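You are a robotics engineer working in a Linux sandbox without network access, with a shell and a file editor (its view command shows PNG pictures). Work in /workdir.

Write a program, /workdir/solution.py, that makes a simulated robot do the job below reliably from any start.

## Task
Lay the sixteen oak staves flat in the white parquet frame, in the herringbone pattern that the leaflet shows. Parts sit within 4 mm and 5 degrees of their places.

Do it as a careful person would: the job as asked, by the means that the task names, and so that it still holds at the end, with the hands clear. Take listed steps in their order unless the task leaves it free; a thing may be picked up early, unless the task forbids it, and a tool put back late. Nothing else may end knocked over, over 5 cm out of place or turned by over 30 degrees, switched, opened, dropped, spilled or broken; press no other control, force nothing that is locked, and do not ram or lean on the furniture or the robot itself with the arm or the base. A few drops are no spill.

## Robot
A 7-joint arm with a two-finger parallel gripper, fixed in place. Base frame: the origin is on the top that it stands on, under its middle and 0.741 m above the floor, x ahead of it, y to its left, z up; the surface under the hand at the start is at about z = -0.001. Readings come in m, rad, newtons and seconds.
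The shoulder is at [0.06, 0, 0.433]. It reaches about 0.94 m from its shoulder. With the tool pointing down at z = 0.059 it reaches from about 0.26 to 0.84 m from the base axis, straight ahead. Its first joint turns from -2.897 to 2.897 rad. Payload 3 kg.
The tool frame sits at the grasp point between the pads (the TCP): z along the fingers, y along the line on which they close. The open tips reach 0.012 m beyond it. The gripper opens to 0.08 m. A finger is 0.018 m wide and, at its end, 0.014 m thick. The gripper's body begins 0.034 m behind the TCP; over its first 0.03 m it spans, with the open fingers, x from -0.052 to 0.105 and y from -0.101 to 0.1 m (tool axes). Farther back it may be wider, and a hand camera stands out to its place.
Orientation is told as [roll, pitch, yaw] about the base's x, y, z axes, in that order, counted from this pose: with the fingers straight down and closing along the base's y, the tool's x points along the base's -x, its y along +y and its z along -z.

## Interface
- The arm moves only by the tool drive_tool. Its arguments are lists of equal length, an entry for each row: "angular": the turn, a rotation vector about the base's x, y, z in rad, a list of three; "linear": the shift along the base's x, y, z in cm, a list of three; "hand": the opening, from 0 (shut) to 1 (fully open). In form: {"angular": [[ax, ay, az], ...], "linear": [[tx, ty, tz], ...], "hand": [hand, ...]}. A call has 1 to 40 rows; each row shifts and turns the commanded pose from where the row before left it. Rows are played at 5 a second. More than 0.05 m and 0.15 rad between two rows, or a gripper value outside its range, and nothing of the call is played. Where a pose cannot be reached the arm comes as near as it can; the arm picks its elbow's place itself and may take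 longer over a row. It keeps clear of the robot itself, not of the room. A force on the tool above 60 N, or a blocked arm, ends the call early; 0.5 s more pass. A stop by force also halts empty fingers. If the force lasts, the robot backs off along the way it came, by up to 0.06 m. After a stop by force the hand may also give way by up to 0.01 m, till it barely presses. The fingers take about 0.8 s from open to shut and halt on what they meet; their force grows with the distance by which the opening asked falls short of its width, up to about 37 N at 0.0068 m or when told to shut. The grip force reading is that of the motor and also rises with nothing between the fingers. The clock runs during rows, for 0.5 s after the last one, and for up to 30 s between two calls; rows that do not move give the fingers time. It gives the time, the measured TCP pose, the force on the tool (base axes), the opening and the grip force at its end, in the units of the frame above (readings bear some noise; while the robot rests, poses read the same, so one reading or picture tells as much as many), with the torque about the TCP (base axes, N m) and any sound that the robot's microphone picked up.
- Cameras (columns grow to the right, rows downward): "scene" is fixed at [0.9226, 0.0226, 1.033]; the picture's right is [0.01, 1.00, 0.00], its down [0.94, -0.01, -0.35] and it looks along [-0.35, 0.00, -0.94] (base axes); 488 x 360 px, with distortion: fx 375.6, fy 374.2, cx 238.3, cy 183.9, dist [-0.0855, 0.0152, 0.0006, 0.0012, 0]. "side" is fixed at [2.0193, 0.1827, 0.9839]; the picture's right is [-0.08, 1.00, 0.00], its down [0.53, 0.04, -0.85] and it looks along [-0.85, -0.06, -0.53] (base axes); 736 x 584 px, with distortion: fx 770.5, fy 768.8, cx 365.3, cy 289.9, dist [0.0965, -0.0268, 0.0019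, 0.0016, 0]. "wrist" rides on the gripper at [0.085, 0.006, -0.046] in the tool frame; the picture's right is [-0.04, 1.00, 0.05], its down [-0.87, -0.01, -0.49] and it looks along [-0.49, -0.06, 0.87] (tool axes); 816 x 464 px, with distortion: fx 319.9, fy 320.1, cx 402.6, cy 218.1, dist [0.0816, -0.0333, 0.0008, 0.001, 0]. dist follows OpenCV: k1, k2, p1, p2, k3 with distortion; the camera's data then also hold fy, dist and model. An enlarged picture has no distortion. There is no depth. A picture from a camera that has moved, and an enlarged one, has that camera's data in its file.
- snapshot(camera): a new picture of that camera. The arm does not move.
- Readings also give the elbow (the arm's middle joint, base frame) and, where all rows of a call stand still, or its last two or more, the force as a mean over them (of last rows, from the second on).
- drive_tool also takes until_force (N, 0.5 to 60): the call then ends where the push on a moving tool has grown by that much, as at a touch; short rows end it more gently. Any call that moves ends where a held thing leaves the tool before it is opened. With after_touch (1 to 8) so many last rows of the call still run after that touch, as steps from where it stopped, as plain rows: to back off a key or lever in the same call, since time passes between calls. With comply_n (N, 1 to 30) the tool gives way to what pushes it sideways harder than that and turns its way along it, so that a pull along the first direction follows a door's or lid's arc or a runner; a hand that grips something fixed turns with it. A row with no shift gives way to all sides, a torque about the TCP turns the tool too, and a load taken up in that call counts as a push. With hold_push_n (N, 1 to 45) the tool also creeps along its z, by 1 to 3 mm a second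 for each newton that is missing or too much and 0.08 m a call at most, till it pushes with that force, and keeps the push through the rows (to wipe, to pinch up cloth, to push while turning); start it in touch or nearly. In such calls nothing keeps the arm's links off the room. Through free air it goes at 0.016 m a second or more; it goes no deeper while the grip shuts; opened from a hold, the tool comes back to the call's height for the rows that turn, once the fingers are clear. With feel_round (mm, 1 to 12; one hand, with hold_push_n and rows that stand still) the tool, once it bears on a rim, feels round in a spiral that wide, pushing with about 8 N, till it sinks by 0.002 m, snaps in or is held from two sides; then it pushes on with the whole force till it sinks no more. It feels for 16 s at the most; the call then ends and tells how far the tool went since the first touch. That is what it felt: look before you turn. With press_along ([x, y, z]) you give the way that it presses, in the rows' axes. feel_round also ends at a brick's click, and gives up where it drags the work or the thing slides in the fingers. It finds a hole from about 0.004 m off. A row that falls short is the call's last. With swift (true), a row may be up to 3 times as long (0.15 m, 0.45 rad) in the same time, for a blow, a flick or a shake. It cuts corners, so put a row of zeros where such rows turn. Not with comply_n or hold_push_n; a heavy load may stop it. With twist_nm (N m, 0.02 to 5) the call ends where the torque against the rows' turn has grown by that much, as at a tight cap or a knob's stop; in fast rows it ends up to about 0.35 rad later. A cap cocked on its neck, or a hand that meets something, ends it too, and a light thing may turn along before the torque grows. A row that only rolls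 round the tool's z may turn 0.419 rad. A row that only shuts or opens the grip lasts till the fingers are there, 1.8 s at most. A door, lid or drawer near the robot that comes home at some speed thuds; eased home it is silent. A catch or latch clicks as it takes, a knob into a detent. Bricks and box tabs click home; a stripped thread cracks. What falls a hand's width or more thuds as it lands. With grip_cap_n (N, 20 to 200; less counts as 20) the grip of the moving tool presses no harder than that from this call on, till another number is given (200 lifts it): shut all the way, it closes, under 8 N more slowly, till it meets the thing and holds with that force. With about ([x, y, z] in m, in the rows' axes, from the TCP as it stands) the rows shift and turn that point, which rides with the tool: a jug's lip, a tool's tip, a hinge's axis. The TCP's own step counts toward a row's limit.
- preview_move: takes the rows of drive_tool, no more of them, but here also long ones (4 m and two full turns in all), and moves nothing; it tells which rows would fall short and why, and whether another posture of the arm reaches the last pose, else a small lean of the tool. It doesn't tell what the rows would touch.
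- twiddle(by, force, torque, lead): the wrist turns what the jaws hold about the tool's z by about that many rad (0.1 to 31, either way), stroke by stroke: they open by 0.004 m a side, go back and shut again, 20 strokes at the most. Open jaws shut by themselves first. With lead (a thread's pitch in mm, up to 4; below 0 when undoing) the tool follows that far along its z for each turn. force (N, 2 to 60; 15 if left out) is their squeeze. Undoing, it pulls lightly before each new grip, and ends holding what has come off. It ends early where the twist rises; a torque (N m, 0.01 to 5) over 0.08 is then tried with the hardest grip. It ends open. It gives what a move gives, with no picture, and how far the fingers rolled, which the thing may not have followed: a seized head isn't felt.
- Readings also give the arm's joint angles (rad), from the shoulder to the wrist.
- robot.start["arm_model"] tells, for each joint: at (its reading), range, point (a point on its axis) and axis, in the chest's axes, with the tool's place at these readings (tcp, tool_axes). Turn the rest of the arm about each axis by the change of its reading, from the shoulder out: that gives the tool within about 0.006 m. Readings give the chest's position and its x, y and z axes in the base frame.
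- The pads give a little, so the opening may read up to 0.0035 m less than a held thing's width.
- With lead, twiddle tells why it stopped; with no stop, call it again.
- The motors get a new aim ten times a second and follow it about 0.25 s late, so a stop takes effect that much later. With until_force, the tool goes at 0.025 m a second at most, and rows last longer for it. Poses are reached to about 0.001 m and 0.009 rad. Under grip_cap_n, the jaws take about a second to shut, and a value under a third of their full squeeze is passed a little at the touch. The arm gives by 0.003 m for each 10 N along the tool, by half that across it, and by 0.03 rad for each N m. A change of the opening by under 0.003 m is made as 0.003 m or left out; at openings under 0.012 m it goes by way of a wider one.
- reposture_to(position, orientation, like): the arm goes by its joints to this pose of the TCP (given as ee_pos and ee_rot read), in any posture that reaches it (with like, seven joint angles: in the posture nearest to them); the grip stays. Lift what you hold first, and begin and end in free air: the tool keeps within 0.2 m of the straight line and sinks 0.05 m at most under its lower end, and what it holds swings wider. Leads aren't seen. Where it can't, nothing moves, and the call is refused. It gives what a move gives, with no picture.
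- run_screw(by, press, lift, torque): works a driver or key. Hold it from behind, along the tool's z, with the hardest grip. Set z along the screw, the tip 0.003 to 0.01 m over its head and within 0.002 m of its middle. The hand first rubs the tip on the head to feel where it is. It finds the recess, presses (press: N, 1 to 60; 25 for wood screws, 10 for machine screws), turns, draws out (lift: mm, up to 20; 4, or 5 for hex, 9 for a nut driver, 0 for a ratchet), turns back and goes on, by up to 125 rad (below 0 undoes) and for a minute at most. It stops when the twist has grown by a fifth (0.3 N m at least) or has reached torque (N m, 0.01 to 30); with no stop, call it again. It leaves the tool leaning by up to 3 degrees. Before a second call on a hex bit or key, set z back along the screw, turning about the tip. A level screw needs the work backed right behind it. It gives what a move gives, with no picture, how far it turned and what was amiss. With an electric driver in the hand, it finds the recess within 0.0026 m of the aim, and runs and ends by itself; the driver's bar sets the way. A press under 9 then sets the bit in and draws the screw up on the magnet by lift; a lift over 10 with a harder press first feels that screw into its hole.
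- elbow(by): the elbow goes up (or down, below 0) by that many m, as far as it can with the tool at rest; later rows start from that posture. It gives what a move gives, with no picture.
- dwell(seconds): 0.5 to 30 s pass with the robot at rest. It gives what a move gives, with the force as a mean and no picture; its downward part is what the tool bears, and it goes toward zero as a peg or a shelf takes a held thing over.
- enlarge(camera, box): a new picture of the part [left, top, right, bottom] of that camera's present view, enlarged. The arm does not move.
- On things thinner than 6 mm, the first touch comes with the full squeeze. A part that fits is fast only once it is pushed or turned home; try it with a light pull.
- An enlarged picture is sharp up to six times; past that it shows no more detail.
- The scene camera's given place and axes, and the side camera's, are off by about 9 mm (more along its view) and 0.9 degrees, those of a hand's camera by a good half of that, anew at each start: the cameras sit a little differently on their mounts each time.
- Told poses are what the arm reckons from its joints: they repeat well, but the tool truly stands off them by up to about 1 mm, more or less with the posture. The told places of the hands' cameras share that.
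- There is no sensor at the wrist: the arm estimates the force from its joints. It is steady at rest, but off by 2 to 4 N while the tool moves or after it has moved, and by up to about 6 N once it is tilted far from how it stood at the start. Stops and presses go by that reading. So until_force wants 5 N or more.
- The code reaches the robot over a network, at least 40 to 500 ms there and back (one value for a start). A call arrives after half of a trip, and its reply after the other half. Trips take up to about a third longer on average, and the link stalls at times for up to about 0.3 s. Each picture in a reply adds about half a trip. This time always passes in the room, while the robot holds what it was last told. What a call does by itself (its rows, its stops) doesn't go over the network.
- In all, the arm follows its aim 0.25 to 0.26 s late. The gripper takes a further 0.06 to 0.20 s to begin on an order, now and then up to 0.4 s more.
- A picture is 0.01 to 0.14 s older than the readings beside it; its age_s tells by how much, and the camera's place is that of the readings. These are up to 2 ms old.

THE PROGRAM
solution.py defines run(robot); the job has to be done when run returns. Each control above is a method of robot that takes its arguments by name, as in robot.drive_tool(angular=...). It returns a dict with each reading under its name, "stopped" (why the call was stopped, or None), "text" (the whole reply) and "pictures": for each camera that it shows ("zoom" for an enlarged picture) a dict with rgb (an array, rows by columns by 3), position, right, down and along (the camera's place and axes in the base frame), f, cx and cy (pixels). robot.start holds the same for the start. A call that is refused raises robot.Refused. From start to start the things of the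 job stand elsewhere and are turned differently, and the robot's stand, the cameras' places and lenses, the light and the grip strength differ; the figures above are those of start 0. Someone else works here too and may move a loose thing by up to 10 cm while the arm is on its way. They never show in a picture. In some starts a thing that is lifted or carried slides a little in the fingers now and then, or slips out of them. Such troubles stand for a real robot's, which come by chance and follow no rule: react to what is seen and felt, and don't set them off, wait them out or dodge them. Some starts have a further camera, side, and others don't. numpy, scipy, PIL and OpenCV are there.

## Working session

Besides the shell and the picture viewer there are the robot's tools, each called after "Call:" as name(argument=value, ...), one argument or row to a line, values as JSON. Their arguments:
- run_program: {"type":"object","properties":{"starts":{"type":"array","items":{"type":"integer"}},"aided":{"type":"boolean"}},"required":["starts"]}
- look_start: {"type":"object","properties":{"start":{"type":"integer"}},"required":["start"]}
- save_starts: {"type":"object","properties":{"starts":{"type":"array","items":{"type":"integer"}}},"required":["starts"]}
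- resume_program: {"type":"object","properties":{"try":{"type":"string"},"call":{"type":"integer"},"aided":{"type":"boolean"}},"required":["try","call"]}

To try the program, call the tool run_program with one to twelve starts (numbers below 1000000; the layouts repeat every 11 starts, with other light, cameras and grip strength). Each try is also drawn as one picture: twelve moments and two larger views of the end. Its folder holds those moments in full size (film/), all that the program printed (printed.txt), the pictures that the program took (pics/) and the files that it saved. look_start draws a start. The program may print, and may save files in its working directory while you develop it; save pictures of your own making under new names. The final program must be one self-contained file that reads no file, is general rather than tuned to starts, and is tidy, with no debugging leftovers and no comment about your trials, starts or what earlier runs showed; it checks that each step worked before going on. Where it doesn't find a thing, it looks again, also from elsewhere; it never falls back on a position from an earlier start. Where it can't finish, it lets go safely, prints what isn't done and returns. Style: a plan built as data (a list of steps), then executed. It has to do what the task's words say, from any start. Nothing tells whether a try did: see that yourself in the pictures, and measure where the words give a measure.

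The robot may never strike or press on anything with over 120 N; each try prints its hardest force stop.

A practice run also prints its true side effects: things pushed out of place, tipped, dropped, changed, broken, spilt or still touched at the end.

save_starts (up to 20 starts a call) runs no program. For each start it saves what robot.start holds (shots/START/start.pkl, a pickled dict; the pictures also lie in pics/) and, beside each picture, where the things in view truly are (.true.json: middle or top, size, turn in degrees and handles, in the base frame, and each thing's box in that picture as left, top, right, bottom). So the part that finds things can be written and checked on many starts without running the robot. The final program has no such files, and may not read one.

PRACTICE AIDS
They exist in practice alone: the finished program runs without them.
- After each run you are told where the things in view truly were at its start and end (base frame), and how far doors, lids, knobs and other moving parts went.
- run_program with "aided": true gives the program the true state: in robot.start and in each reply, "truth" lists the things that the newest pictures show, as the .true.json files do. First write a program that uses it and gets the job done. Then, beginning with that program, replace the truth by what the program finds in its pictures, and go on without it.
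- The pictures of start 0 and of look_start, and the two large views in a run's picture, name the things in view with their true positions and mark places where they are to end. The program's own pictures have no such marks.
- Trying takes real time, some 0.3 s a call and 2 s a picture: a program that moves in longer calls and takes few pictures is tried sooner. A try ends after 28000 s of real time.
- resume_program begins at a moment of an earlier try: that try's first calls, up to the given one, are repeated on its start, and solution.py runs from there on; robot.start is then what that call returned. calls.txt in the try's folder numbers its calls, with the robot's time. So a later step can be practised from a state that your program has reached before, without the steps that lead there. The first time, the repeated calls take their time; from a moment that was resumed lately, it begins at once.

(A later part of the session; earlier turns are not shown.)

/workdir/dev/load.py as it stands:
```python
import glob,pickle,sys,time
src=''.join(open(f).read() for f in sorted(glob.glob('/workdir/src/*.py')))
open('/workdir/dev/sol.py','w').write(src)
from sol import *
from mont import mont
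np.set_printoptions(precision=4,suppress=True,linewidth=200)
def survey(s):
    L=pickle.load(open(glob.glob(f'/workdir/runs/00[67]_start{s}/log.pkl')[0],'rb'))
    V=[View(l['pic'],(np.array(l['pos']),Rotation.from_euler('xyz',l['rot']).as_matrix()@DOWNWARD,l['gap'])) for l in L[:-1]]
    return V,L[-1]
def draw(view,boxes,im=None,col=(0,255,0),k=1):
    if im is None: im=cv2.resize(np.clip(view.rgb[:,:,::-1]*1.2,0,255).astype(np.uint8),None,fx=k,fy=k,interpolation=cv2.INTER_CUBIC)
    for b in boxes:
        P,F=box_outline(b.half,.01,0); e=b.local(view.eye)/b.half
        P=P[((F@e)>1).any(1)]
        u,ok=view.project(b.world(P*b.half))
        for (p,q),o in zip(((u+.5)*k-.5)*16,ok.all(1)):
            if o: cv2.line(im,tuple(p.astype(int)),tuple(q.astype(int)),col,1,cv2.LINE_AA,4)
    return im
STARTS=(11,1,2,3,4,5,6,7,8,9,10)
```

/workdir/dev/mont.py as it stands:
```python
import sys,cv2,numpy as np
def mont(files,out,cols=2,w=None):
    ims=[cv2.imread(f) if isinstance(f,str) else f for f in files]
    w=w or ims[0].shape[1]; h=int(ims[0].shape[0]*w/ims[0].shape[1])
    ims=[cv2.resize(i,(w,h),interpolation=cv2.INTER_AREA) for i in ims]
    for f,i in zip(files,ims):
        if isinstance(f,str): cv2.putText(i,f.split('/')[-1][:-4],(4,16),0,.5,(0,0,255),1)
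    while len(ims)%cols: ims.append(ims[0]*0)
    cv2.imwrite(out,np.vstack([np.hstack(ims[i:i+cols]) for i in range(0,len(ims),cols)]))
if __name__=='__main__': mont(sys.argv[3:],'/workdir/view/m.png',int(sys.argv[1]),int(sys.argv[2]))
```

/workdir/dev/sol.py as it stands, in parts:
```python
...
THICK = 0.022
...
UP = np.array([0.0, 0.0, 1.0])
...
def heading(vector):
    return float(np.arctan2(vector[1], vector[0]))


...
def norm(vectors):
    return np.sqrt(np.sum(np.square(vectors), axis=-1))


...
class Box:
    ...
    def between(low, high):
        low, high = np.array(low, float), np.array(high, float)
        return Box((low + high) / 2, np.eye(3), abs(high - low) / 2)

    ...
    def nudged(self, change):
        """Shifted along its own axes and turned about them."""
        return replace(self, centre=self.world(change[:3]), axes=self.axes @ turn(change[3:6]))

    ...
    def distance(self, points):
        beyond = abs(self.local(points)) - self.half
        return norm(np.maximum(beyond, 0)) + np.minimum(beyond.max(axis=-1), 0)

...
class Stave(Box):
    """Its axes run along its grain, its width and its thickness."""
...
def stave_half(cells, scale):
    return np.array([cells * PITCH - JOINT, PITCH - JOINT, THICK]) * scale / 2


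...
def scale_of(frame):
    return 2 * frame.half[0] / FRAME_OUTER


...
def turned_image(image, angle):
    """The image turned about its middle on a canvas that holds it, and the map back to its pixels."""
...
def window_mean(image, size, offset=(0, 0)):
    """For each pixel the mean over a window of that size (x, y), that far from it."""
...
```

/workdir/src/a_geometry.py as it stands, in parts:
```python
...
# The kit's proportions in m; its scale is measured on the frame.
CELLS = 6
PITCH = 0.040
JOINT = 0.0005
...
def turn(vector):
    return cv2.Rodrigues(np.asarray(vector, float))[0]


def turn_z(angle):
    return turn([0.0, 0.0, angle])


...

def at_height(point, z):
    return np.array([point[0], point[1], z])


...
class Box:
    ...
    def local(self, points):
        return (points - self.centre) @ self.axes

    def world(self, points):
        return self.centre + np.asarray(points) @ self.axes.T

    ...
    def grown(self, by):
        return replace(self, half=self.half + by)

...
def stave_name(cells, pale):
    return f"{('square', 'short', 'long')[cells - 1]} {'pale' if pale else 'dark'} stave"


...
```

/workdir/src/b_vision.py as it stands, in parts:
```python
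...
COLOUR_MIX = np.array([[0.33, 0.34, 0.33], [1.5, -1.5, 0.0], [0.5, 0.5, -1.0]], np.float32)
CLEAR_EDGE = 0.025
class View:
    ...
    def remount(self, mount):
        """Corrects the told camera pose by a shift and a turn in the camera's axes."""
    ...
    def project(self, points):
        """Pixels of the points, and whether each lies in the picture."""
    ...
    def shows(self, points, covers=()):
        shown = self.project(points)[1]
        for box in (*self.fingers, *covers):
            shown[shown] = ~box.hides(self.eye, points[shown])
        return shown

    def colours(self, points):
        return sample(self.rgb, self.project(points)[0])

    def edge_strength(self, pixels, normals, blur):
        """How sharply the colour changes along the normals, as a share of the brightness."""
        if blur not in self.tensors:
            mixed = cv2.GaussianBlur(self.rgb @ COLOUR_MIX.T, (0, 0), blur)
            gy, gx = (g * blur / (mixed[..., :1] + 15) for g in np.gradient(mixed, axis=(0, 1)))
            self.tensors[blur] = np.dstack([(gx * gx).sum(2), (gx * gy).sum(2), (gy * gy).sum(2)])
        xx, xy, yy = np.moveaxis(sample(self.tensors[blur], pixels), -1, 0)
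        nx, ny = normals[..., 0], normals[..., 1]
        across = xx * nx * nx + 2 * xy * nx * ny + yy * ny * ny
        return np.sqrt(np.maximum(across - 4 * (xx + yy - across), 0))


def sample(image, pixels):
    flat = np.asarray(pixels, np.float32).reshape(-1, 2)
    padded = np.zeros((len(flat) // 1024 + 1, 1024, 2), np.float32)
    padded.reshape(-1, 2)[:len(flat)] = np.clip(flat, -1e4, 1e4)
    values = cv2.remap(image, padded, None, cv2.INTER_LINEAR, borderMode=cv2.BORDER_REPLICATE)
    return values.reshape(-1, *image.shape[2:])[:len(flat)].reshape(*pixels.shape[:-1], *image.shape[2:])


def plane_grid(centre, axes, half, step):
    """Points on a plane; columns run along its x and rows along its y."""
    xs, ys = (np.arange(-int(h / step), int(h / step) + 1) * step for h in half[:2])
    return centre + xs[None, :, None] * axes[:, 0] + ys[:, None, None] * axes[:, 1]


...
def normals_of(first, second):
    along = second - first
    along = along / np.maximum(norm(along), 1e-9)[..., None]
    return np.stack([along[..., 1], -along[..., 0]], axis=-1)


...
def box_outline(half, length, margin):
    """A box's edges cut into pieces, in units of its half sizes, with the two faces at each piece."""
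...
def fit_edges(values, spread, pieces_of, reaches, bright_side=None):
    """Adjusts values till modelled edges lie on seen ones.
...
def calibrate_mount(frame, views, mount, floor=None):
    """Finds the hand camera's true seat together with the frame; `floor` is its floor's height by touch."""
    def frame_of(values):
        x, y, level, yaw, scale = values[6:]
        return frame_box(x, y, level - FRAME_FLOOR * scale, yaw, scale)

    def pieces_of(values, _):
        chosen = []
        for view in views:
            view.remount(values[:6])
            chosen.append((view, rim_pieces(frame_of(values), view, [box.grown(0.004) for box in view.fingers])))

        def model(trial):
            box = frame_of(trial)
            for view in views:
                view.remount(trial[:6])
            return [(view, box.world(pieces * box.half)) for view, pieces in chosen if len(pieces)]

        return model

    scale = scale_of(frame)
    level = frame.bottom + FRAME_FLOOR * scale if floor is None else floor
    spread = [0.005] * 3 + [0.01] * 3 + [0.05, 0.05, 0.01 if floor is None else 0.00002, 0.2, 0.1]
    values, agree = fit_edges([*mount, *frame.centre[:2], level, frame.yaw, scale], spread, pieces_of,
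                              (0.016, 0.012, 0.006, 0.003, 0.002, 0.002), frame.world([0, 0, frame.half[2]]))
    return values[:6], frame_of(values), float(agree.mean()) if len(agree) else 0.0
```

View /workdir/view/m.png

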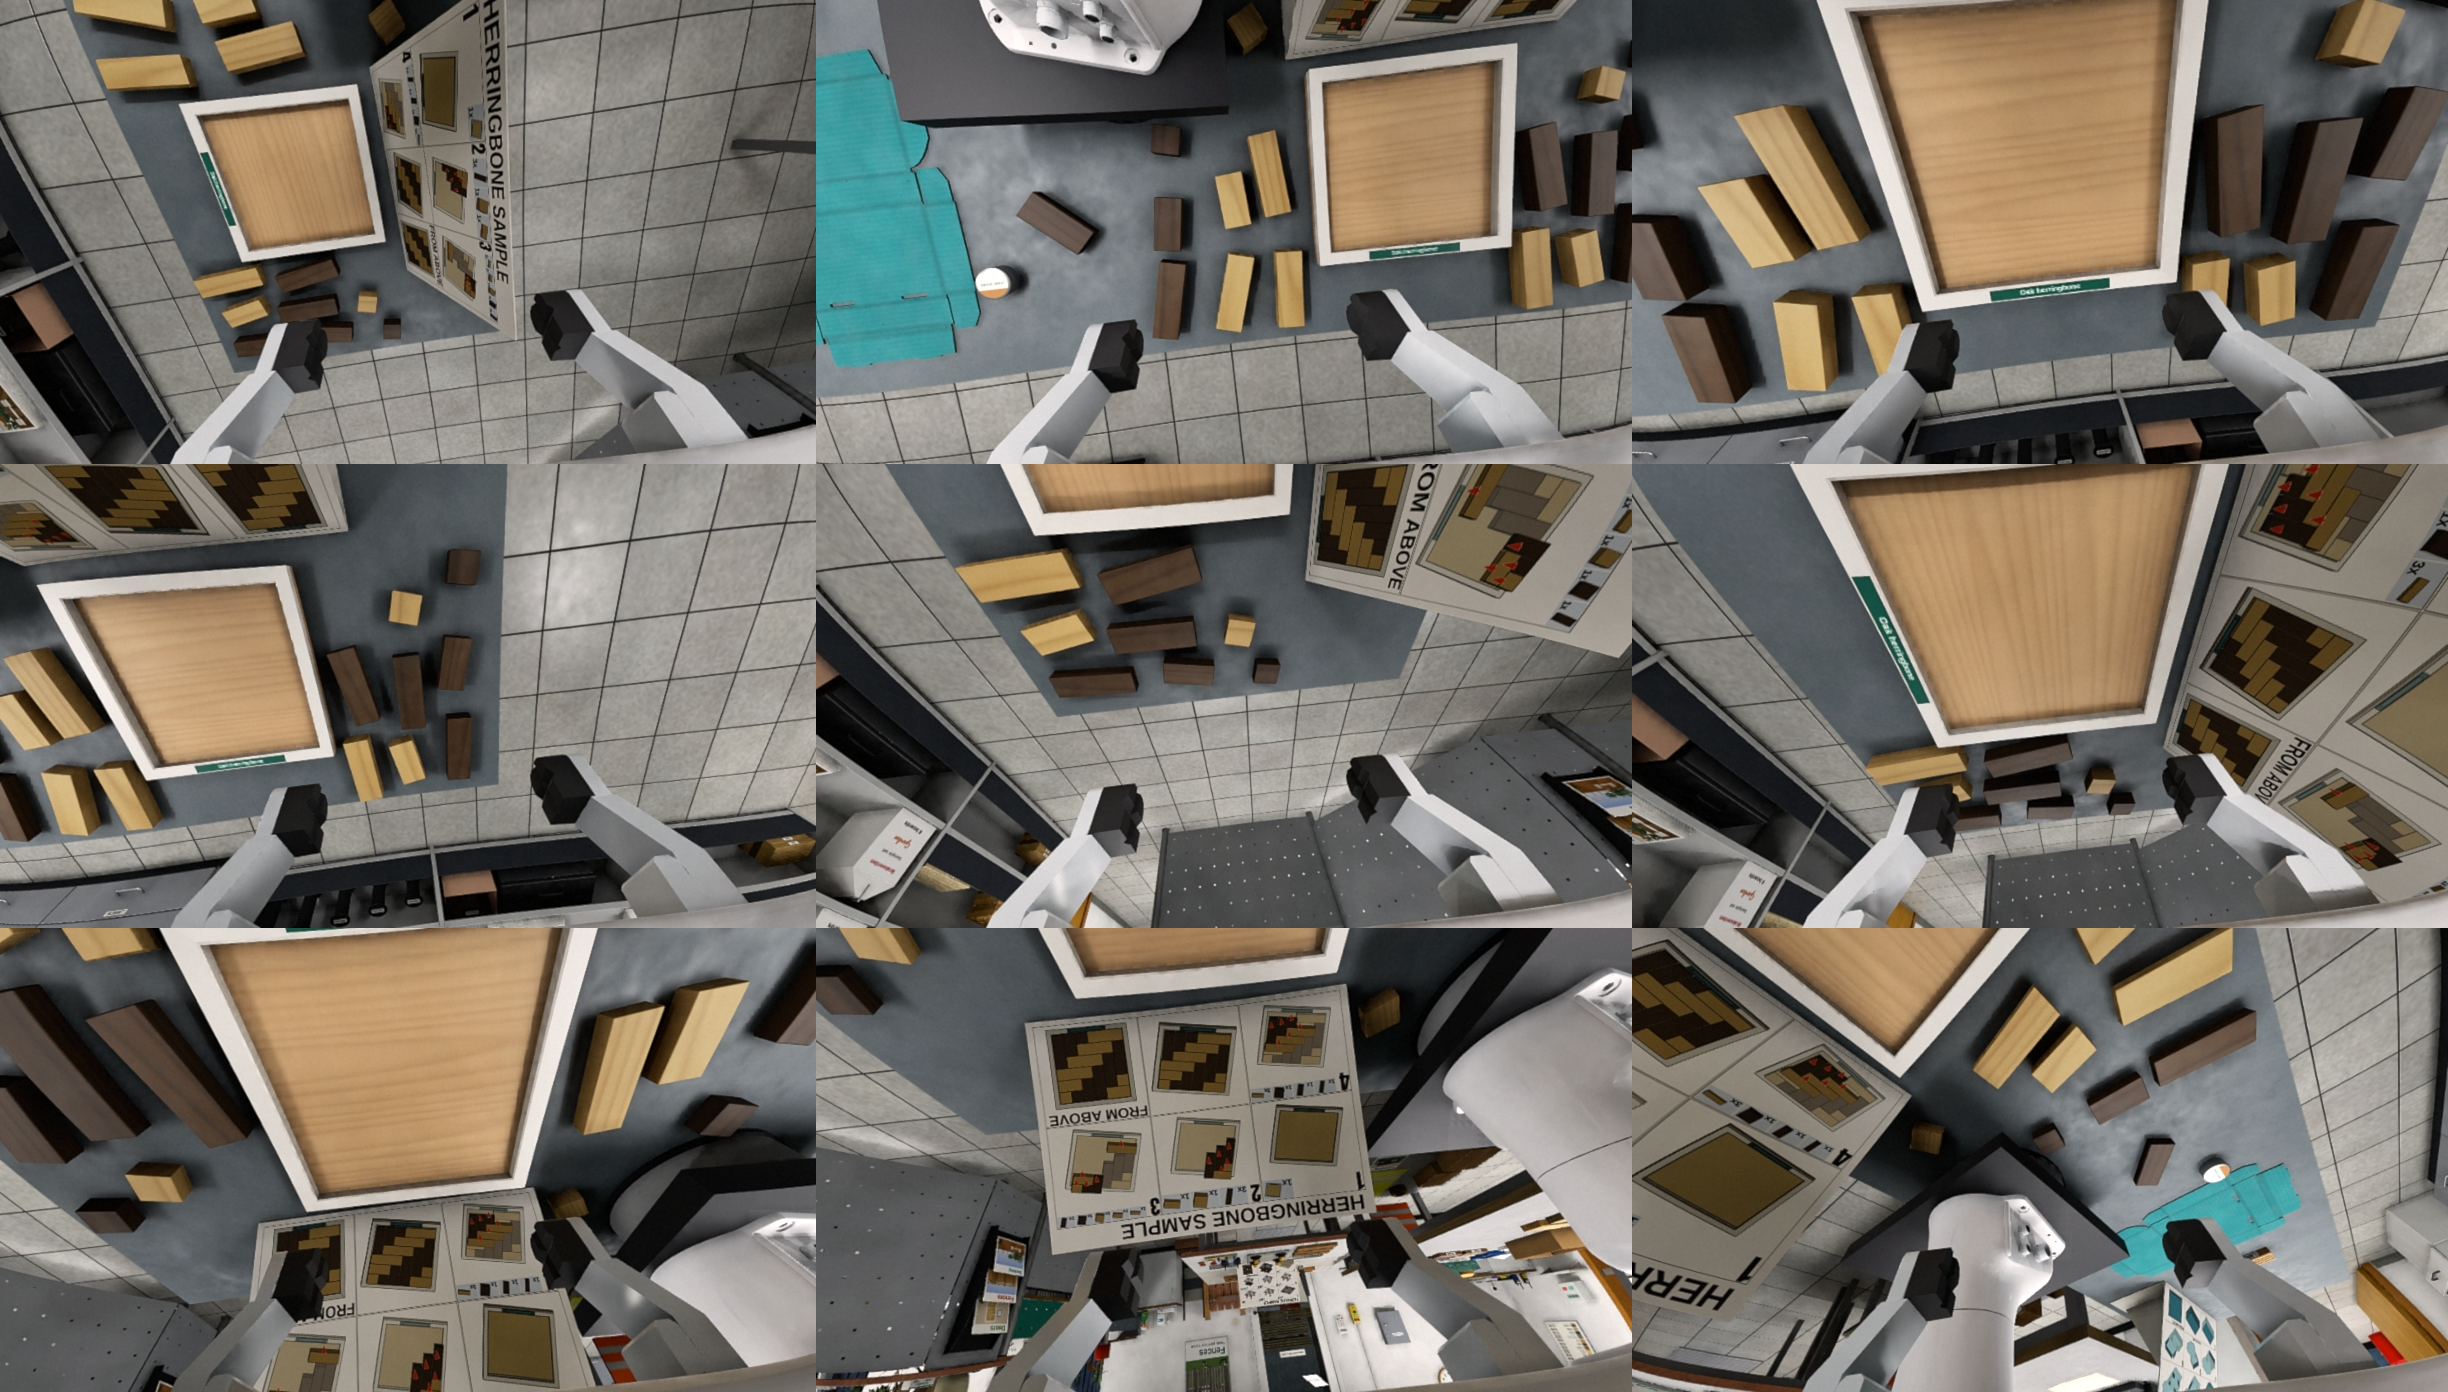

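```bash
cd /workdir && cat > src/c_leaflet.py <<'EOF'
# ---------------------------------------------------------------- the leaflet

SHEET_LEAN = np.radians(30)
# The "from above" drawing: its middle and its side, in widths of the sheet from the sheet's middle.
DRAWING_AT = np.array([0.321, -0.203, 0.0])
DRAWING_SIDE = 0.217


@dataclass(frozen=True)
class Place:
    """A stave's place in the pattern: its first cell, and whether it runs along the frame's x."""
    column: int
    row: int
    cells: int
    pale: bool
    across: bool

    @property
    def span(self):
        return np.array([self.cells, 1] if self.across else [1, self.cells])

    @property
    def middle(self):
        """In cells from the middle of the frame."""
        return np.array([self.column, self.row]) + (self.span - CELLS) / 2

    @property
    def name(self):
        return f"{stave_name(self.cells, self.pale)} at column {self.column + 1}, row {self.row + 1}"


def sheet_box(frame, x, y, yaw, width, lean=SHEET_LEAN):
    axes = frame.axes @ turn_z(yaw) @ turn([np.pi / 2 - lean, 0, 0])
    half = np.array([width, width / np.sqrt(2), 0.0002]) / 2
    return Box(at_height(frame.world([x, y, 0]), frame.bottom) + axes[:, 1] * (half[1] + 0.006), axes, half)


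def find_leaflet(frame, front, others):
    """The sheet that leans behind the frame, and the share of its outline that the views confirm."""
    def likeness(y, yaw, blur):
        sheet = sheet_box(frame, 0, y, yaw, 0.3)
        grid = plane_grid(sheet.centre, sheet.axes, sheet.half, 0.004)
        (first, seen), *rest = [(cv2.GaussianBlur(np.log(view.colours(grid)[..., 2] + 10), (0, 0), blur),
                                 view.project(grid)[1]) for view in (front, *others)]
        return sum(np.corrcoef(first[seen & shown], image[seen & shown])[0, 1]
                   for image, shown in rest if (seen & shown).mean() > 0.1)

    y, yaw = max(itertools.product(np.arange(0.14, 0.34, 0.015), np.arange(-0.32, 0.33, 0.08)),
                 key=lambda guess: likeness(*guess, 3))
    y, yaw = max(itertools.product(y + np.arange(-3, 4) * 0.004, yaw + np.arange(-3, 4) * 0.02),
                 key=lambda guess: likeness(*guess, 1))
    border, faces = box_outline(sheet_box(frame, 0, y, yaw, 0.42).half, 0.02, 0.0)
    border = border[faces.sum(axis=1)[:, 2] > 0]

    def outline_merit(guess):
        sheet = sheet_box(frame, guess[0], y, yaw, guess[1])
        return sum(front.edge_merit(sheet.world(border * sheet.half), blur).mean() for blur in (2, 4))

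    x, width = max(itertools.product(np.arange(-0.14, 0.14, 0.003), np.arange(0.37, 0.47, 0.004)), key=outline_merit)

    def pieces_of(values, _):
        sheet = sheet_box(frame, *values)
        chosen = [(view, border[view.shows(sheet.world(border.mean(axis=1) * sheet.half), [frame])])
                  for view in (front, *others)]

        def model(trial):
            box = sheet_box(frame, *trial)
            return [(view, box.world(pieces * box.half)) for view, pieces in chosen if len(pieces)]

        return model

    values, agree = fit_edges([x, y, yaw, width, SHEET_LEAN], [0.004, 0.004, 0.02, 0.004, 0.005], pieces_of,
                              (0.006, 0.003, 0.002))
    return sheet_box(frame, *values), share(agree)


def drawing_box(sheet):
    width = 2 * sheet.half[0]
    return Box(sheet.world(DRAWING_AT * width), sheet.axes, np.array([1, 1, 0]) * DRAWING_SIDE * width / 2)


def read_pattern(sheet, view):
    """The places that the drawing shows, or nothing where it is not read for certain."""
    drawing, size = drawing_box(sheet), 24
    grid = plane_grid(drawing.centre, drawing.axes, drawing.half * 1.3, 2 * drawing.half[0] / CELLS / size)
    image = np.log(view.colours(grid) + 10)

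    def tiles(x, y, zoom):
        ticks = (np.arange(CELLS * size) + 0.5 - CELLS * size / 2) * zoom + (len(image) - 1) / 2
        return sample(image, np.dstack(np.meshgrid(ticks + x, ticks + y))).reshape(CELLS, size, CELLS, size, 3)

    def unevenness(guess):
        return tiles(*guess)[:, 1::2, :, 1::2].var(axis=(1, 3)).sum()

    x, y, _ = min(itertools.product(range(-15, 16, 3), range(-15, 16, 3), [1]), key=unevenness)
    best = min(itertools.product(x + np.arange(-2, 3), y + np.arange(-2, 3), np.arange(0.94, 1.07, 0.015)),
               key=unevenness)
    light = tiles(*best)[..., 1]
    shade = light[:, 5:-5, :, 5:-5].mean(axis=(1, 3))
    level = (shade - shade.min()) / np.ptp(shade)
    pale = level > 0.5
    if abs(level - 0.5).min() < 0.15:
        return []

    def seams(cells, is_pale):
        lines = cells[:, 5:-5].mean(axis=1)
        darkest = np.minimum(lines[:, :-1, -4:].min(axis=2), lines[:, 1:, :4].min(axis=2))
        return (lines[:, 1:, 5:-5].mean(axis=2) - darkest)[is_pale[:, 1:] & is_pale[:, :-1]].sum()

    pale_across = bool(seams(light, pale) < seams(light.transpose(2, 3, 0, 1), pale.T))
    places = []
    for colour in (True, False):
        across = colour == pale_across
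        runs = ndimage.label(pale == colour, np.outer(*([[0, 1, 0], [1, 1, 1]][::1 if across else -1])))[0]
        places += [Place(columns.start, rows.start, runs[rows, columns].size, colour, across)
                   for rows, columns in ndimage.find_objects(runs)]
    return places if len(places) == STAVES and max(place.cells for place in places) <= 3 else []


EOF
python3 - <<'EOF'
import re
p='/workdir/src/a_geometry.py'; s=open(p).read()
s=s.replace("CELLS = 6\n","STAVES = 16\nCELLS = 6\n")
s=s.replace('''def at_height(point, z):''','''def share(flags):
    return float(np.mean(flags)) if len(flags) else 0.0


def at_height(point, z):''')
s=s.rstrip('\n')+'\n\n\n'
open(p,'w').write(s)
p='/workdir/src/b_vision.py'; s=open(p).read()
old=s[s.index("    def edge_strength"):s.index("def sample(")]
new='''    def edge_merit(self, pieces, blur):
        """From 0 to 1: how clearly the colour changes across each piece of line."""
        if blur not in self.tensors:
            mixed = cv2.GaussianBlur(self.rgb @ COLOUR_MIX.T, (0, 0), blur)
            gy, gx = (g * blur / (mixed[..., :1] + 15) for g in np.gradient(mixed, axis=(0, 1)))
            self.tensors[blur] = np.dstack([(gx * gx).sum(2), (gx * gy).sum(2), (gy * gy).sum(2)])
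        ends, shown = self.project(pieces)
        xx, xy, yy = np.moveaxis(sample(self.tensors[blur], ends.mean(axis=-2)), -1, 0)
        nx, ny = np.moveaxis(normals_of(ends[..., 0, :], ends[..., 1, :]), -1, 0)
        across = xx * nx * nx + 2 * xy * nx * ny + yy * ny * ny
        strength = np.sqrt(np.maximum(across - 4 * (xx + yy - across), 0))
        return np.tanh(strength / (2 * CLEAR_EDGE)) * shown.all(axis=-1)


'''
s=s.replace(old,new).replace("float(agree.mean()) if len(agree) else 0.0","share(agree)")
s=s.rstrip('\n')+'\n\n\n'
open(p,'w').write(s)
EOF
cat > dev/t4.py <<'EOF'
from load import *
cal=pickle.load(open('cal.pkl','rb')); ims=[]; out={}
for s in STARTS:
    V,T=survey(s); mount,fr=cal[s]
    for v in V: v.remount(mount)
    t=time.time()
    sh,ag=find_leaflet(fr,V[7],[V[i] for i in (6,5,4,0)])
    t1=time.time(); pl=read_pattern(sh,V[7]); out[s]=sh
    print(s,fr.local(sh.centre),sh.half[0]*2,round(ag,2),len(pl),hash(tuple(pl))%1000,round(t1-t,1),round(time.time()-t1,1))
    ims.append(draw(V[7],[sh,drawing_box(sh).grown(1e-4)])[:400,150:650])
print(pl)
pickle.dump(out,open('sheets.pkl','wb'))
mont(ims,'/workdir/view/m.png',4,400)
EOF
cd dev && python3 t4.py
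```

```text
11 [0.0082 0.2507 0.1333] 0.4544444102775615 0.91 16 192 1.2 0.1
1 [0.0689 0.2573 0.1205] 0.41933703373165465 0.68 16 192 1.2 0.1
2 [0.0716 0.3167 0.1177] 0.4074698847454049 0.91 16 192 1.2 0.1
3 [0.0402 0.3084 0.1134] 0.3936426714543386 0.88 16 192 1.2 0.1
4 [0.0057 0.2636 0.129 ] 0.44300356283903236 0.94 16 192 1.2 0.1
5 [0.0259 0.2421 0.1122] 0.39242671975791676 0.91 16 192 1.2 0.1
6 [0.0331 0.2397 0.1188] 0.4128990751251649 0.7 16 192 1.2 0.1
7 [0.0733 0.265  0.1176] 0.4070699716427786 0.71 16 192 1.2 0.1
8 [-0.0487  0.2358  0.1184] 0.4129132711547398 0.81 16 192 1.2 0.1
9 [0.102  0.2539 0.1205] 0.41268717138782296 0.7 16 192 1.2 0.1
10 [-0.0368  0.2231  0.1171] 0.4033527144303307 0.75 16 192 1.2 0.1
[Place(column=0, row=0, cells=3, pale=True, across=True), Place(column=1, row=1, cells=3, pale=True, across=True), Place(column=2, row=2, cells=3, pale=True, across=True), Place(column=3, row=3, cells=3, pale=True, across=True), Place(column=0, row=4, cells=1, pale=True, across=True), Place(column=4, row=4, cells=2, pale=True, across=True), Place(column=0, row=5, cells=2, pale=True, across=True), Place(column=5, row=5, cells=1, pale=True, across=True), Place(column=3, row=0, cells=1, pale=False, across=False), Place(column=4, row=0, cells=2, pale=False, across=False), Place(column=5, row=0, cells=3, pale=False, across=False), Place(column=0, row=1, cells=3, pale=False, across=False), Place(column=1, row=2, cells=3, pale=False, across=False), Place(column=2, row=3, cells=3, pale=False, across=False), Place(column=3, row=4, cells=2, pale=False, across=False), Place(column=4, row=5, cells=1, pale=False, across=False)]
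```

View /workdir/view/m.png

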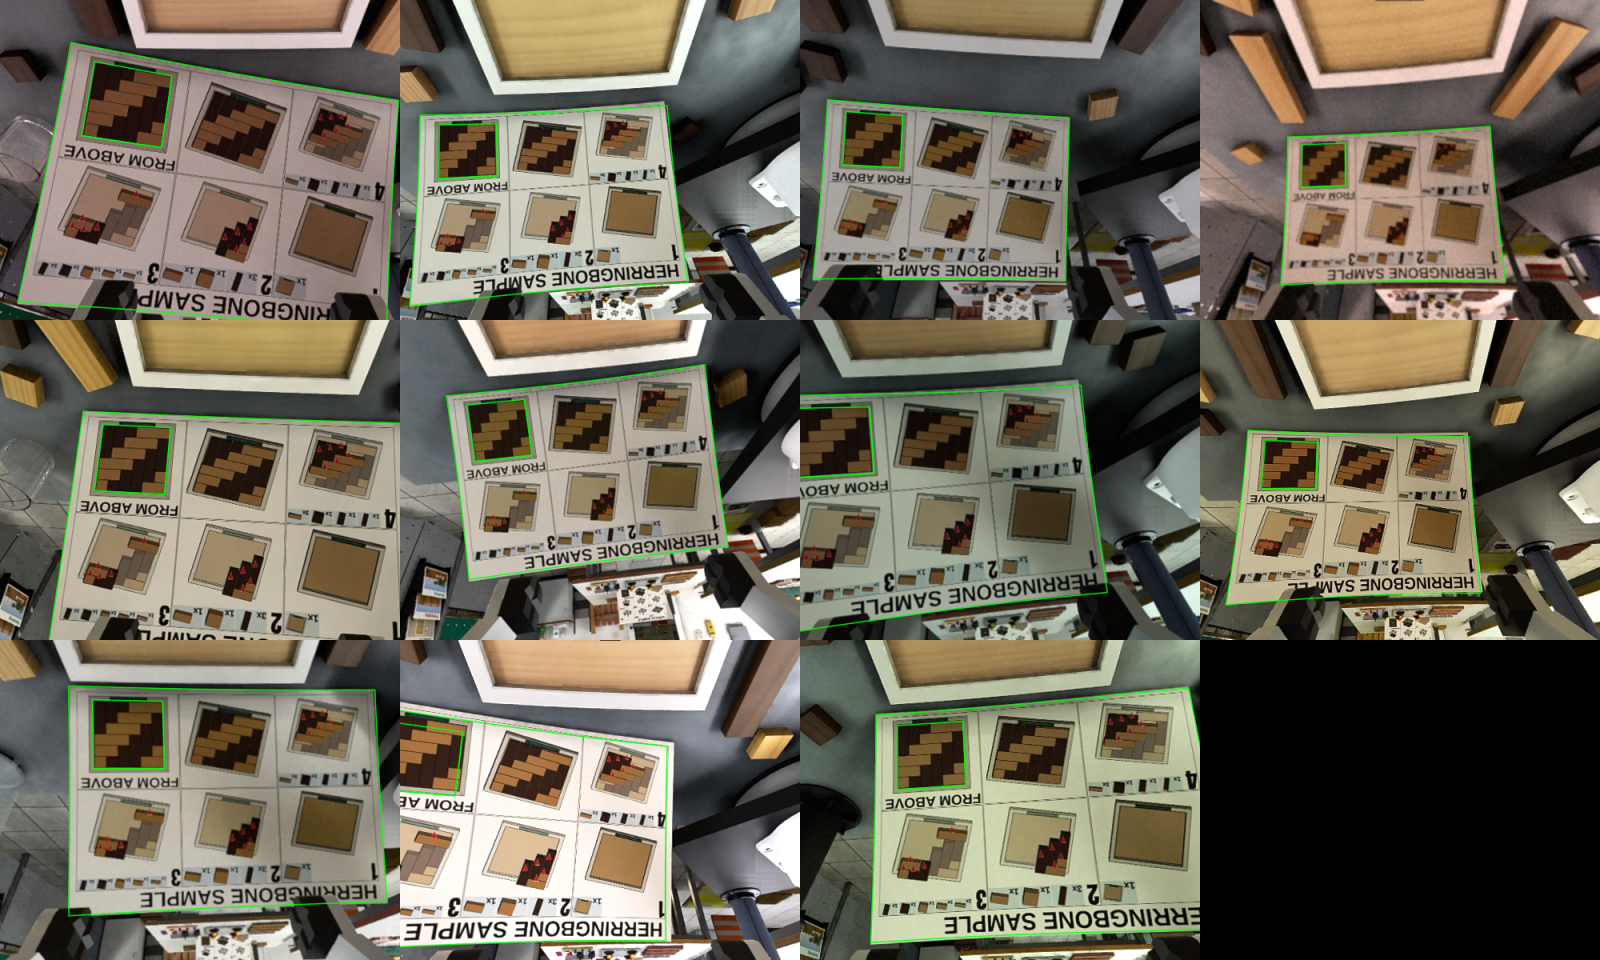

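```bash
cd /workdir && python3 - <<'EOF'
p='/workdir/src/c_leaflet.py'; s=open(p).read()
s=s.replace("""[0.004, 0.004, 0.02, 0.004, 0.005], pieces_of,
                              (0.006, 0.003, 0.002))""","""[0.008, 0.006, 0.03, 0.01, 0.005], pieces_of,
                              (0.016, 0.012, 0.003, 0.002), sheet_box(frame, x, y, yaw, width).centre)""")
open(p,'w').write(s)
EOF
cat > src/d_staves.py <<'EOF'
# ---------------------------------------------------------------- the staves

FLAT = np.array([0.004, 0.004, 1e-6, 1e-6, 1e-6, 0.1])
FREE = np.array([0.004, 0.004, 0.003, 0.08, 0.08, 0.1])


def table_tint(frame, views):
    """The table's colour as logarithms: the commonest, and the coolest, one beside the frame."""
    grid = plane_grid(at_height(frame.centre, frame.bottom), frame.axes, (0.42, 0.14), 0.006)
    points = grid[frame.distance(grid) > 0.02]
    logs = np.log(np.concatenate([view.colours(points)[view.shows(points)] for view in views]) + 6)
    logs = logs[logs[:, 1] > np.percentile(logs[:, 1], 25)]
    warm = logs[:, 0] - logs[:, 2]
    low, high = np.percentile(warm, [10, 45])
    return logs[(warm > low) & (warm < high)].mean(axis=0)


def woodiness(rgb, tint):
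    """From 0 for the table's colour to 1 for oak."""
    return np.clip(((np.log(rgb + 6) - tint) @ [1, -0.5, -0.5] - 0.07) / 0.12, 0, 1)


def paleness(rgb, tint):
    """Above 0 for pale oak, below 0 for dark oak."""
    red, green, blue = np.moveaxis(np.log(rgb + 6) - tint, -1, 0)
    return (green - blue) - 1.2 * (red - green) + 0.1 * (red - 0.3)


def top_points(stave, step=0.004):
    return plane_grid(stave.world([0, 0, stave.half[2]]), stave.axes, stave.half - 0.004, step).reshape(-1, 3)


def seen_pieces(box, view, covers):
    """The pieces of a box's edges that the view shows; low edges in their own shadow are left out."""
    pieces, faces = box_outline(box.half, 0.01, 0.002)
    facing = faces @ (box.local(view.eye) / box.half) > 1
    highest = (faces @ box.axes[2]).min(axis=1) > -0.7
    keep = facing.any(axis=1) & highest
    keep[keep] = view.shows(box.world(pieces[keep].mean(axis=1) * box.half), covers)
    return pieces[keep]


def fit_stave(stave, views, spread, reaches, covers=(), stretch=1e-6):
    """Refines a stave's pose, and its size by `stretch`; gives it and how well its edges agree."""
    def moved(values):
        return stave.nudged(values).grown([*values[6:], 0])

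    def pieces_of(values, _):
        chosen = [(view, seen_pieces(moved(values), view, covers)) for view in views]

        def model(trial):
            box = moved(trial)
            return [(view, box.world(pieces * box.half)) for view, pieces in chosen if len(pieces)]

        return model

    values, agree = fit_edges(np.zeros(8), [*spread, stretch, stretch], pieces_of, reaches)
    return moved(values), share(agree) if len(agree) > 7 else 0.0


def face_colours(stave, views, covers=()):
    points = top_points(stave)
    return np.concatenate([view.colours(points)[view.shows(points, covers)] for view in views])


def wood_map(grid, thick, views, tint, covers):
    """For each point of a level grid: is there wood from it up to a stave's thickness in all views?"""
    total, weight = np.zeros(grid.shape[:2]), np.zeros(grid.shape[:2])
    for view in views:
        top = grid + thick * UP
        steep = (view.eye - top)[..., 2] / norm(view.eye - top)
        counts = view.shows(top, covers) * np.clip(steep - 0.45, 0, None)
        total += counts * np.minimum(*(woodiness(view.colours(level), tint) for level in (top, grid + 0.006 * UP)))
        weight += counts
    return ((total / np.maximum(weight, 0.05)) ** 2).astype(np.float32)


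def stave_guesses(grid, wood, step, scale):
    """Rectangles of the staves' sizes that hold wood and have none round them."""
    guesses = []
    for yaw in np.radians(np.arange(0, 180, 5)):
        image, back = turned_image(wood, yaw)
        for cells in (1, 2, 3):
            size = 2 * stave_half(cells, scale)[:2] / step
            inside, core, whole = (window_mean(image, size + more) for more in (-1, 1, 5))
            ring = (whole * np.prod(size + 5) - core * np.prod(size + 1)) / (np.prod(size + 5) - np.prod(size + 1))
            merit = inside - 0.8 * ring
            for row, column in np.argwhere((merit > 0.2) & (merit == cv2.dilate(merit, np.ones((9, 9))))):
                x, y = back @ [column, row, 1]
                centre = grid[0, 0] + x * (grid[0, 1] - grid[0, 0]) + y * (grid[1, 0] - grid[0, 0])
                half = stave_half(cells, scale)
                axes = turn_z(yaw + heading(grid[0, 1] - grid[0, 0]))
                guesses.append((merit[row, column], Stave(centre + half[2] * UP, axes, half, cells)))
    kept = []
    for merit, guess in sorted(guesses, key=lambda item: -item[0]):
        rivals = [(better, other) for better, other in kept if norm(other.centre - guess.centre) < 0.07]
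        if not any(other.distance(guess.centre) < 0 and (merit < better - 0.2 or (
                other.cells == guess.cells and norm(other.centre - guess.centre) < 0.02)) for better, other in rivals):
            kept.append((merit, guess))
    return kept


def find_staves(area, scale, views, tint, covers, known=()):
    """The staves that lie flat within the area, a box whose middle is level with the table."""
    step = 0.002
    grid = plane_grid(area.centre, area.axes, area.half, step)
    wood = wood_map(grid, THICK * scale, views, tint, covers)
    for box in (*covers, *known):
        wood[box.distance(grid + 0.005 * UP) < 0.001] = 0
    judged = []
    for merit, guess in stave_guesses(grid, wood, step, scale):
        above = [view for view in views if (view.eye - guess.centre)[2] > 0.5 * norm(view.eye - guess.centre)]
        stave, agreement = fit_stave(guess, above, FLAT, (0.004, 0.002), covers)
        if agreement > 0.5:
            judged.append((merit + agreement, stave, above))
    found, taken = [], list(known)
    for merit, stave, above in sorted(judged, key=lambda item: -item[0]):
        if any(other.distance(top_points(stave) - 0.01 * UP).min() < 0 for other in taken):
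            continue
        sized = fit_stave(stave, above, FLAT, (0.016, 0.006, 0.002), covers, 0.01)[0]
        taken.append(stave)
        colours = face_colours(stave, above, covers)
        stave.dbg = (merit, (sized.half - stave.half)[:2] * 2000, np.median(paleness(colours, tint)), np.median(np.log(colours+6)-tint,axis=0))
        stave.pale = bool(np.median(paleness(colours, tint)) > 0)
        found.append(stave)
    return found


EOF
cat > dev/t5.py <<'EOF'
from load import *
cal=pickle.load(open('cal.pkl','rb')); sheets=pickle.load(open('sheets.pkl','rb')); ims=[]; rows=[]; out={}
PL=Box.between([-.2,-.13,.06],[.15,.22,.1])
for s in STARTS:
    V,T=survey(s); mount,fr=cal[s]
    for v in V: v.remount(mount)
    t=time.time(); tint=table_tint(fr,V)
    area=Box(at_height(fr.world([-.08,.05,0]),fr.bottom),fr.axes,np.array([.62,.36,0]))
    cov=[fr,sheets[s],PL]
    F=find_staves(area,scale_of(fr),V,tint,cov); out[s]=F
    print(s,len(F),round(time.time()-t,1),[sum(f.cells==c and f.pale==p for f in F) for p in (1,0) for c in (3,2,1)])
    for f in F:
        m=min(T,key=lambda t:norm(np.array(t['centre'])-f.centre)); e=norm((np.array(m['centre'])-f.centre)[:2])
        if e>.003 or m['name']!=f.name: print('   ',f.name,fr.local(f.centre)[:2],m['name'],round(e,3),*[np.round(x,2) for x in f.dbg])
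        else: rows.append([f.pale,f.dbg[0],*f.dbg[1],f.dbg[2],*f.dbg[3],e*1000])
    ims.append(cv2.cvtColor((255*wood_map(plane_grid(area.centre,area.axes,area.half,.002),.022,V,tint,cov)[::-1]).astype(np.uint8),cv2.COLOR_GRAY2BGR))
R=np.array(rows)
for p in (0,1): print(np.percentile(R[R[:,0]==p],[0,5,50,95,100],axis=0).round(2))
pickle.dump(out,open('staves.pkl','wb'))
mont(ims,'/workdir/view/m.png',3,500)
EOF
cd dev && python3 t4.py | head -11 | cut -c1-80; python3 t5.py
```

```text
11 [0.0082 0.2507 0.1333] 0.45446476055356516 0.91 16 192 1.2 0.1
1 [0.0709 0.251  0.1197] 0.414048769439596 0.9 16 192 1.2 0.1
2 [0.0716 0.3167 0.1177] 0.4074301615552135 0.9 16 192 1.2 0.1
3 [0.0401 0.3084 0.1135] 0.39368389770511586 0.87 16 192 1.2 0.1
4 [0.0057 0.2636 0.129 ] 0.44299388576993703 0.94 16 192 1.2 0.1
5 [0.0261 0.2434 0.1122] 0.3941922441073524 0.88 16 192 1.3 0.1
6 [0.0351 0.2336 0.1183] 0.40762205548028974 0.89 16 192 1.3 0.1
7 [0.0735 0.2579 0.1172] 0.40240662780849534 0.89 16 192 1.3 0.1
8 [-0.0502  0.2356  0.1195] 0.4153244055578557 0.87 16 192 1.3 0.1
9 [0.0939 0.2469 0.1198] 0.4140030460933056 0.88 16 192 1.3 0.1
10 [-0.0371  0.2233  0.1172] 0.4034125394308256 0.69 16 192 1.3 0.1
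11 17 10.1 [4, 2, 2, 4, 3, 2]
    long dark stave [-0.3557 -0.0567] short dark stave 0.074 1.77 [-0.38 -1.13] -0.21 [ 0.05 -0.22 -0.38]
    short dark stave [-0.5248  0.0884] short pale stave 0.173 1.42 [  2.17 -11.62] -0.12 [ 0.06 -0.1  -0.18]
1 17 10.8 [3, 3, 2, 4, 3, 2]
    long dark stave [0.1944 0.0261] short dark stave 0.09 1.86 [-0.14 -0.99] -0.23 [-0.17 -0.43 -0.55]
    short dark stave [-0.5787  0.0136] short pale stave 0.202 1.38 [-4.53  2.25] -0.15 [-0.12 -0.28 -0.36]
    short pale stave [-0.1805 -0.1476] long pale stave 0.02 1.36 [ 3.13 -0.95] 0.07 [ 0.58  0.3  -0.07]
2 18 10.5 [4, 2, 2, 4, 2, 4]
    long dark stave [0.203  0.0702] long pale stave 0.091 1.88 [-0.05 -0.98] -0.19 [-0.23 -0.44 -0.55]
    square dark stave [-0.537   0.0516] long dark stave 0.116 1.43 [-4.98  1.  ] -0.2 [-0.26 -0.41 -0.48]
    square dark stave [-0.5161  0.1102] square pale stave 0.118 1.27 [-10.14  -4.61] -0.19 [-0.22 -0.38 -0.45]
3 19 10.9 [3, 3, 3, 4, 2, 4]
    long dark stave [-0.2728 -0.0776] long dark stave 0.07 1.73 [-0.78 -0.97] -0.15 [-0.11 -0.35 -0.51]
    short pale stave [ 0.2471 -0.1205] long pale stave 0.02 1.38 [3.65 0.19] 0.1 [ 0.35  0.1  -0.3 ]
    square dark stave [-0.5333  0.0256] short pale stave 0.148 1.31 [  5.7  -11.09] -0.2 [-0.27 -0.45 -0.54]
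    square dark stave [-0.5061  0.0855] short pale stave 0.133 1.22 [-3.74 -2.23] -0.22 [-0.5  -0.7  -0.79]
    square pale stave [ 0.2443 -0.0606] long pale stave 0.04 1.2 [ 0.08 -3.86] 0.09 [ 0.37  0.12 -0.24]
4 17 10.3 [4, 2, 2, 4, 3, 2]
    long dark stave [-0.2006  0.0375] short dark stave 0.092 1.74 [-0.23 -1.45] -0.05 [ 0.05 -0.18 -0.4 ]
    short dark stave [-0.5535  0.0187] long dark stave 0.196 1.37 [18.39  2.29] -0.12 [0.35 0.2  0.13]
5 18 11.1 [3, 3, 3, 4, 3, 2]
    long dark stave [ 0.1955 -0.0303] long dark stave 0.084 1.78 [-0.66 -0.73] -0.12 [-0.04 -0.32 -0.58]
    short dark stave [-0.5215 -0.04  ] short dark stave 0.151 1.47 [17.    1.53] -0.12 [ 0.26  0.07 -0.04]
    short pale stave [-0.2101  0.0249] long pale stave 0.02 1.39 [ 0.27 -1.03] 0.16 [0.79 0.56 0.18]
    square pale stave [-0.1979 -0.0345] long pale stave 0.041 1.07 [-0.92 -0.89] 0.17 [0.78 0.54 0.14]
6 17 10.4 [4, 2, 2, 4, 3, 2]
    long dark stave [ 0.376  -0.1725] long dark stave 0.085 1.82 [ 0.06 -0.48] -0.14 [-0.2  -0.49 -0.75]
    short dark stave [-0.5639  0.005 ] short pale stave 0.206 1.36 [17.68  2.42] -0.15 [ 0.08 -0.07 -0.13]
7 17 10.7 [4, 2, 2, 4, 3, 2]
    long dark stave [0.1784 0.0566] square pale stave 0.117 1.86 [-0.45 -0.91] -0.18 [-0.14 -0.43 -0.64]
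    short dark stave [-0.588  0.091] long dark stave 0.208 1.12 [7.36 1.55] -0.08 [-1.21 -1.53 -1.91]
8 18 10.3 [4, 2, 2, 4, 2, 4]
    long dark stave [0.195  0.0161] long pale stave 0.079 1.76 [-0.89 -0.77] -0.1 [-0.17 -0.4  -0.63]
    square dark stave [-0.5899  0.0122] short pale stave 0.217 1.29 [ 9.54 -8.6 ] -0.1 [ 0.15 -0.   -0.1 ]
    square dark stave [-0.6157 -0.0342] short pale stave 0.241 1.22 [ 1.67 -8.22] -0.12 [ 0.11 -0.05 -0.13]
9 18 10.0 [4, 2, 2, 4, 2, 4]
    long dark stave [0.1948 0.0434] short dark stave 0.072 1.81 [-0.75 -0.93] -0.1 [-0.18 -0.4  -0.62]
    square dark stave [-0.5344  0.0058] short pale stave 0.16 1.32 [-2.88 -8.9 ] -0.16 [-0.21 -0.38 -0.48]
    square dark stave [-0.5384  0.0573] short pale stave 0.167 1.23 [ 1.18 -2.47] -0.15 [-0.16 -0.32 -0.41]
10 17 9.9 [4, 2, 2, 4, 3, 2]
    long dark stave [0.1878 0.0125] short dark stave 0.075 1.86 [-0.27 -0.62] -0.18 [-0.31 -0.56 -0.77]
    short dark stave [-0.5235  0.0184] short pale stave 0.184 1.43 [-3.56  2.91] -0.07 [ 0.24  0.07 -0.07]
[[ 0.    1.64 -1.66 -1.54 -0.48 -1.48 -1.89 -2.07  0.09]
 [ 0.    1.72 -1.35 -1.38 -0.27 -0.54 -0.82 -1.04  0.26]
 [ 0.    1.82 -0.65 -0.9  -0.17 -0.22 -0.48 -0.65  1.07]
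 [ 0.    1.9   0.15 -0.28 -0.08  0.19 -0.04 -0.24  1.99]
 [ 0.    1.94  8.34  0.72 -0.04  0.24  0.04 -0.07  2.61]]
[[ 1.    1.19 -1.33 -1.3   0.02 -0.37 -0.72 -1.45  0.18]
 [ 1.    1.57 -1.12 -1.1   0.04  0.38  0.12 -0.3   0.28]
 [ 1.    1.68 -0.85 -0.7   0.15  0.63  0.41  0.06  0.87]
 [ 1.    1.81 -0.44 -0.2   0.3   0.81  0.66  0.35  2.17]
 [ 1.    1.91 -0.19  0.23  0.32  0.91  0.76  0.46  2.42]]
```

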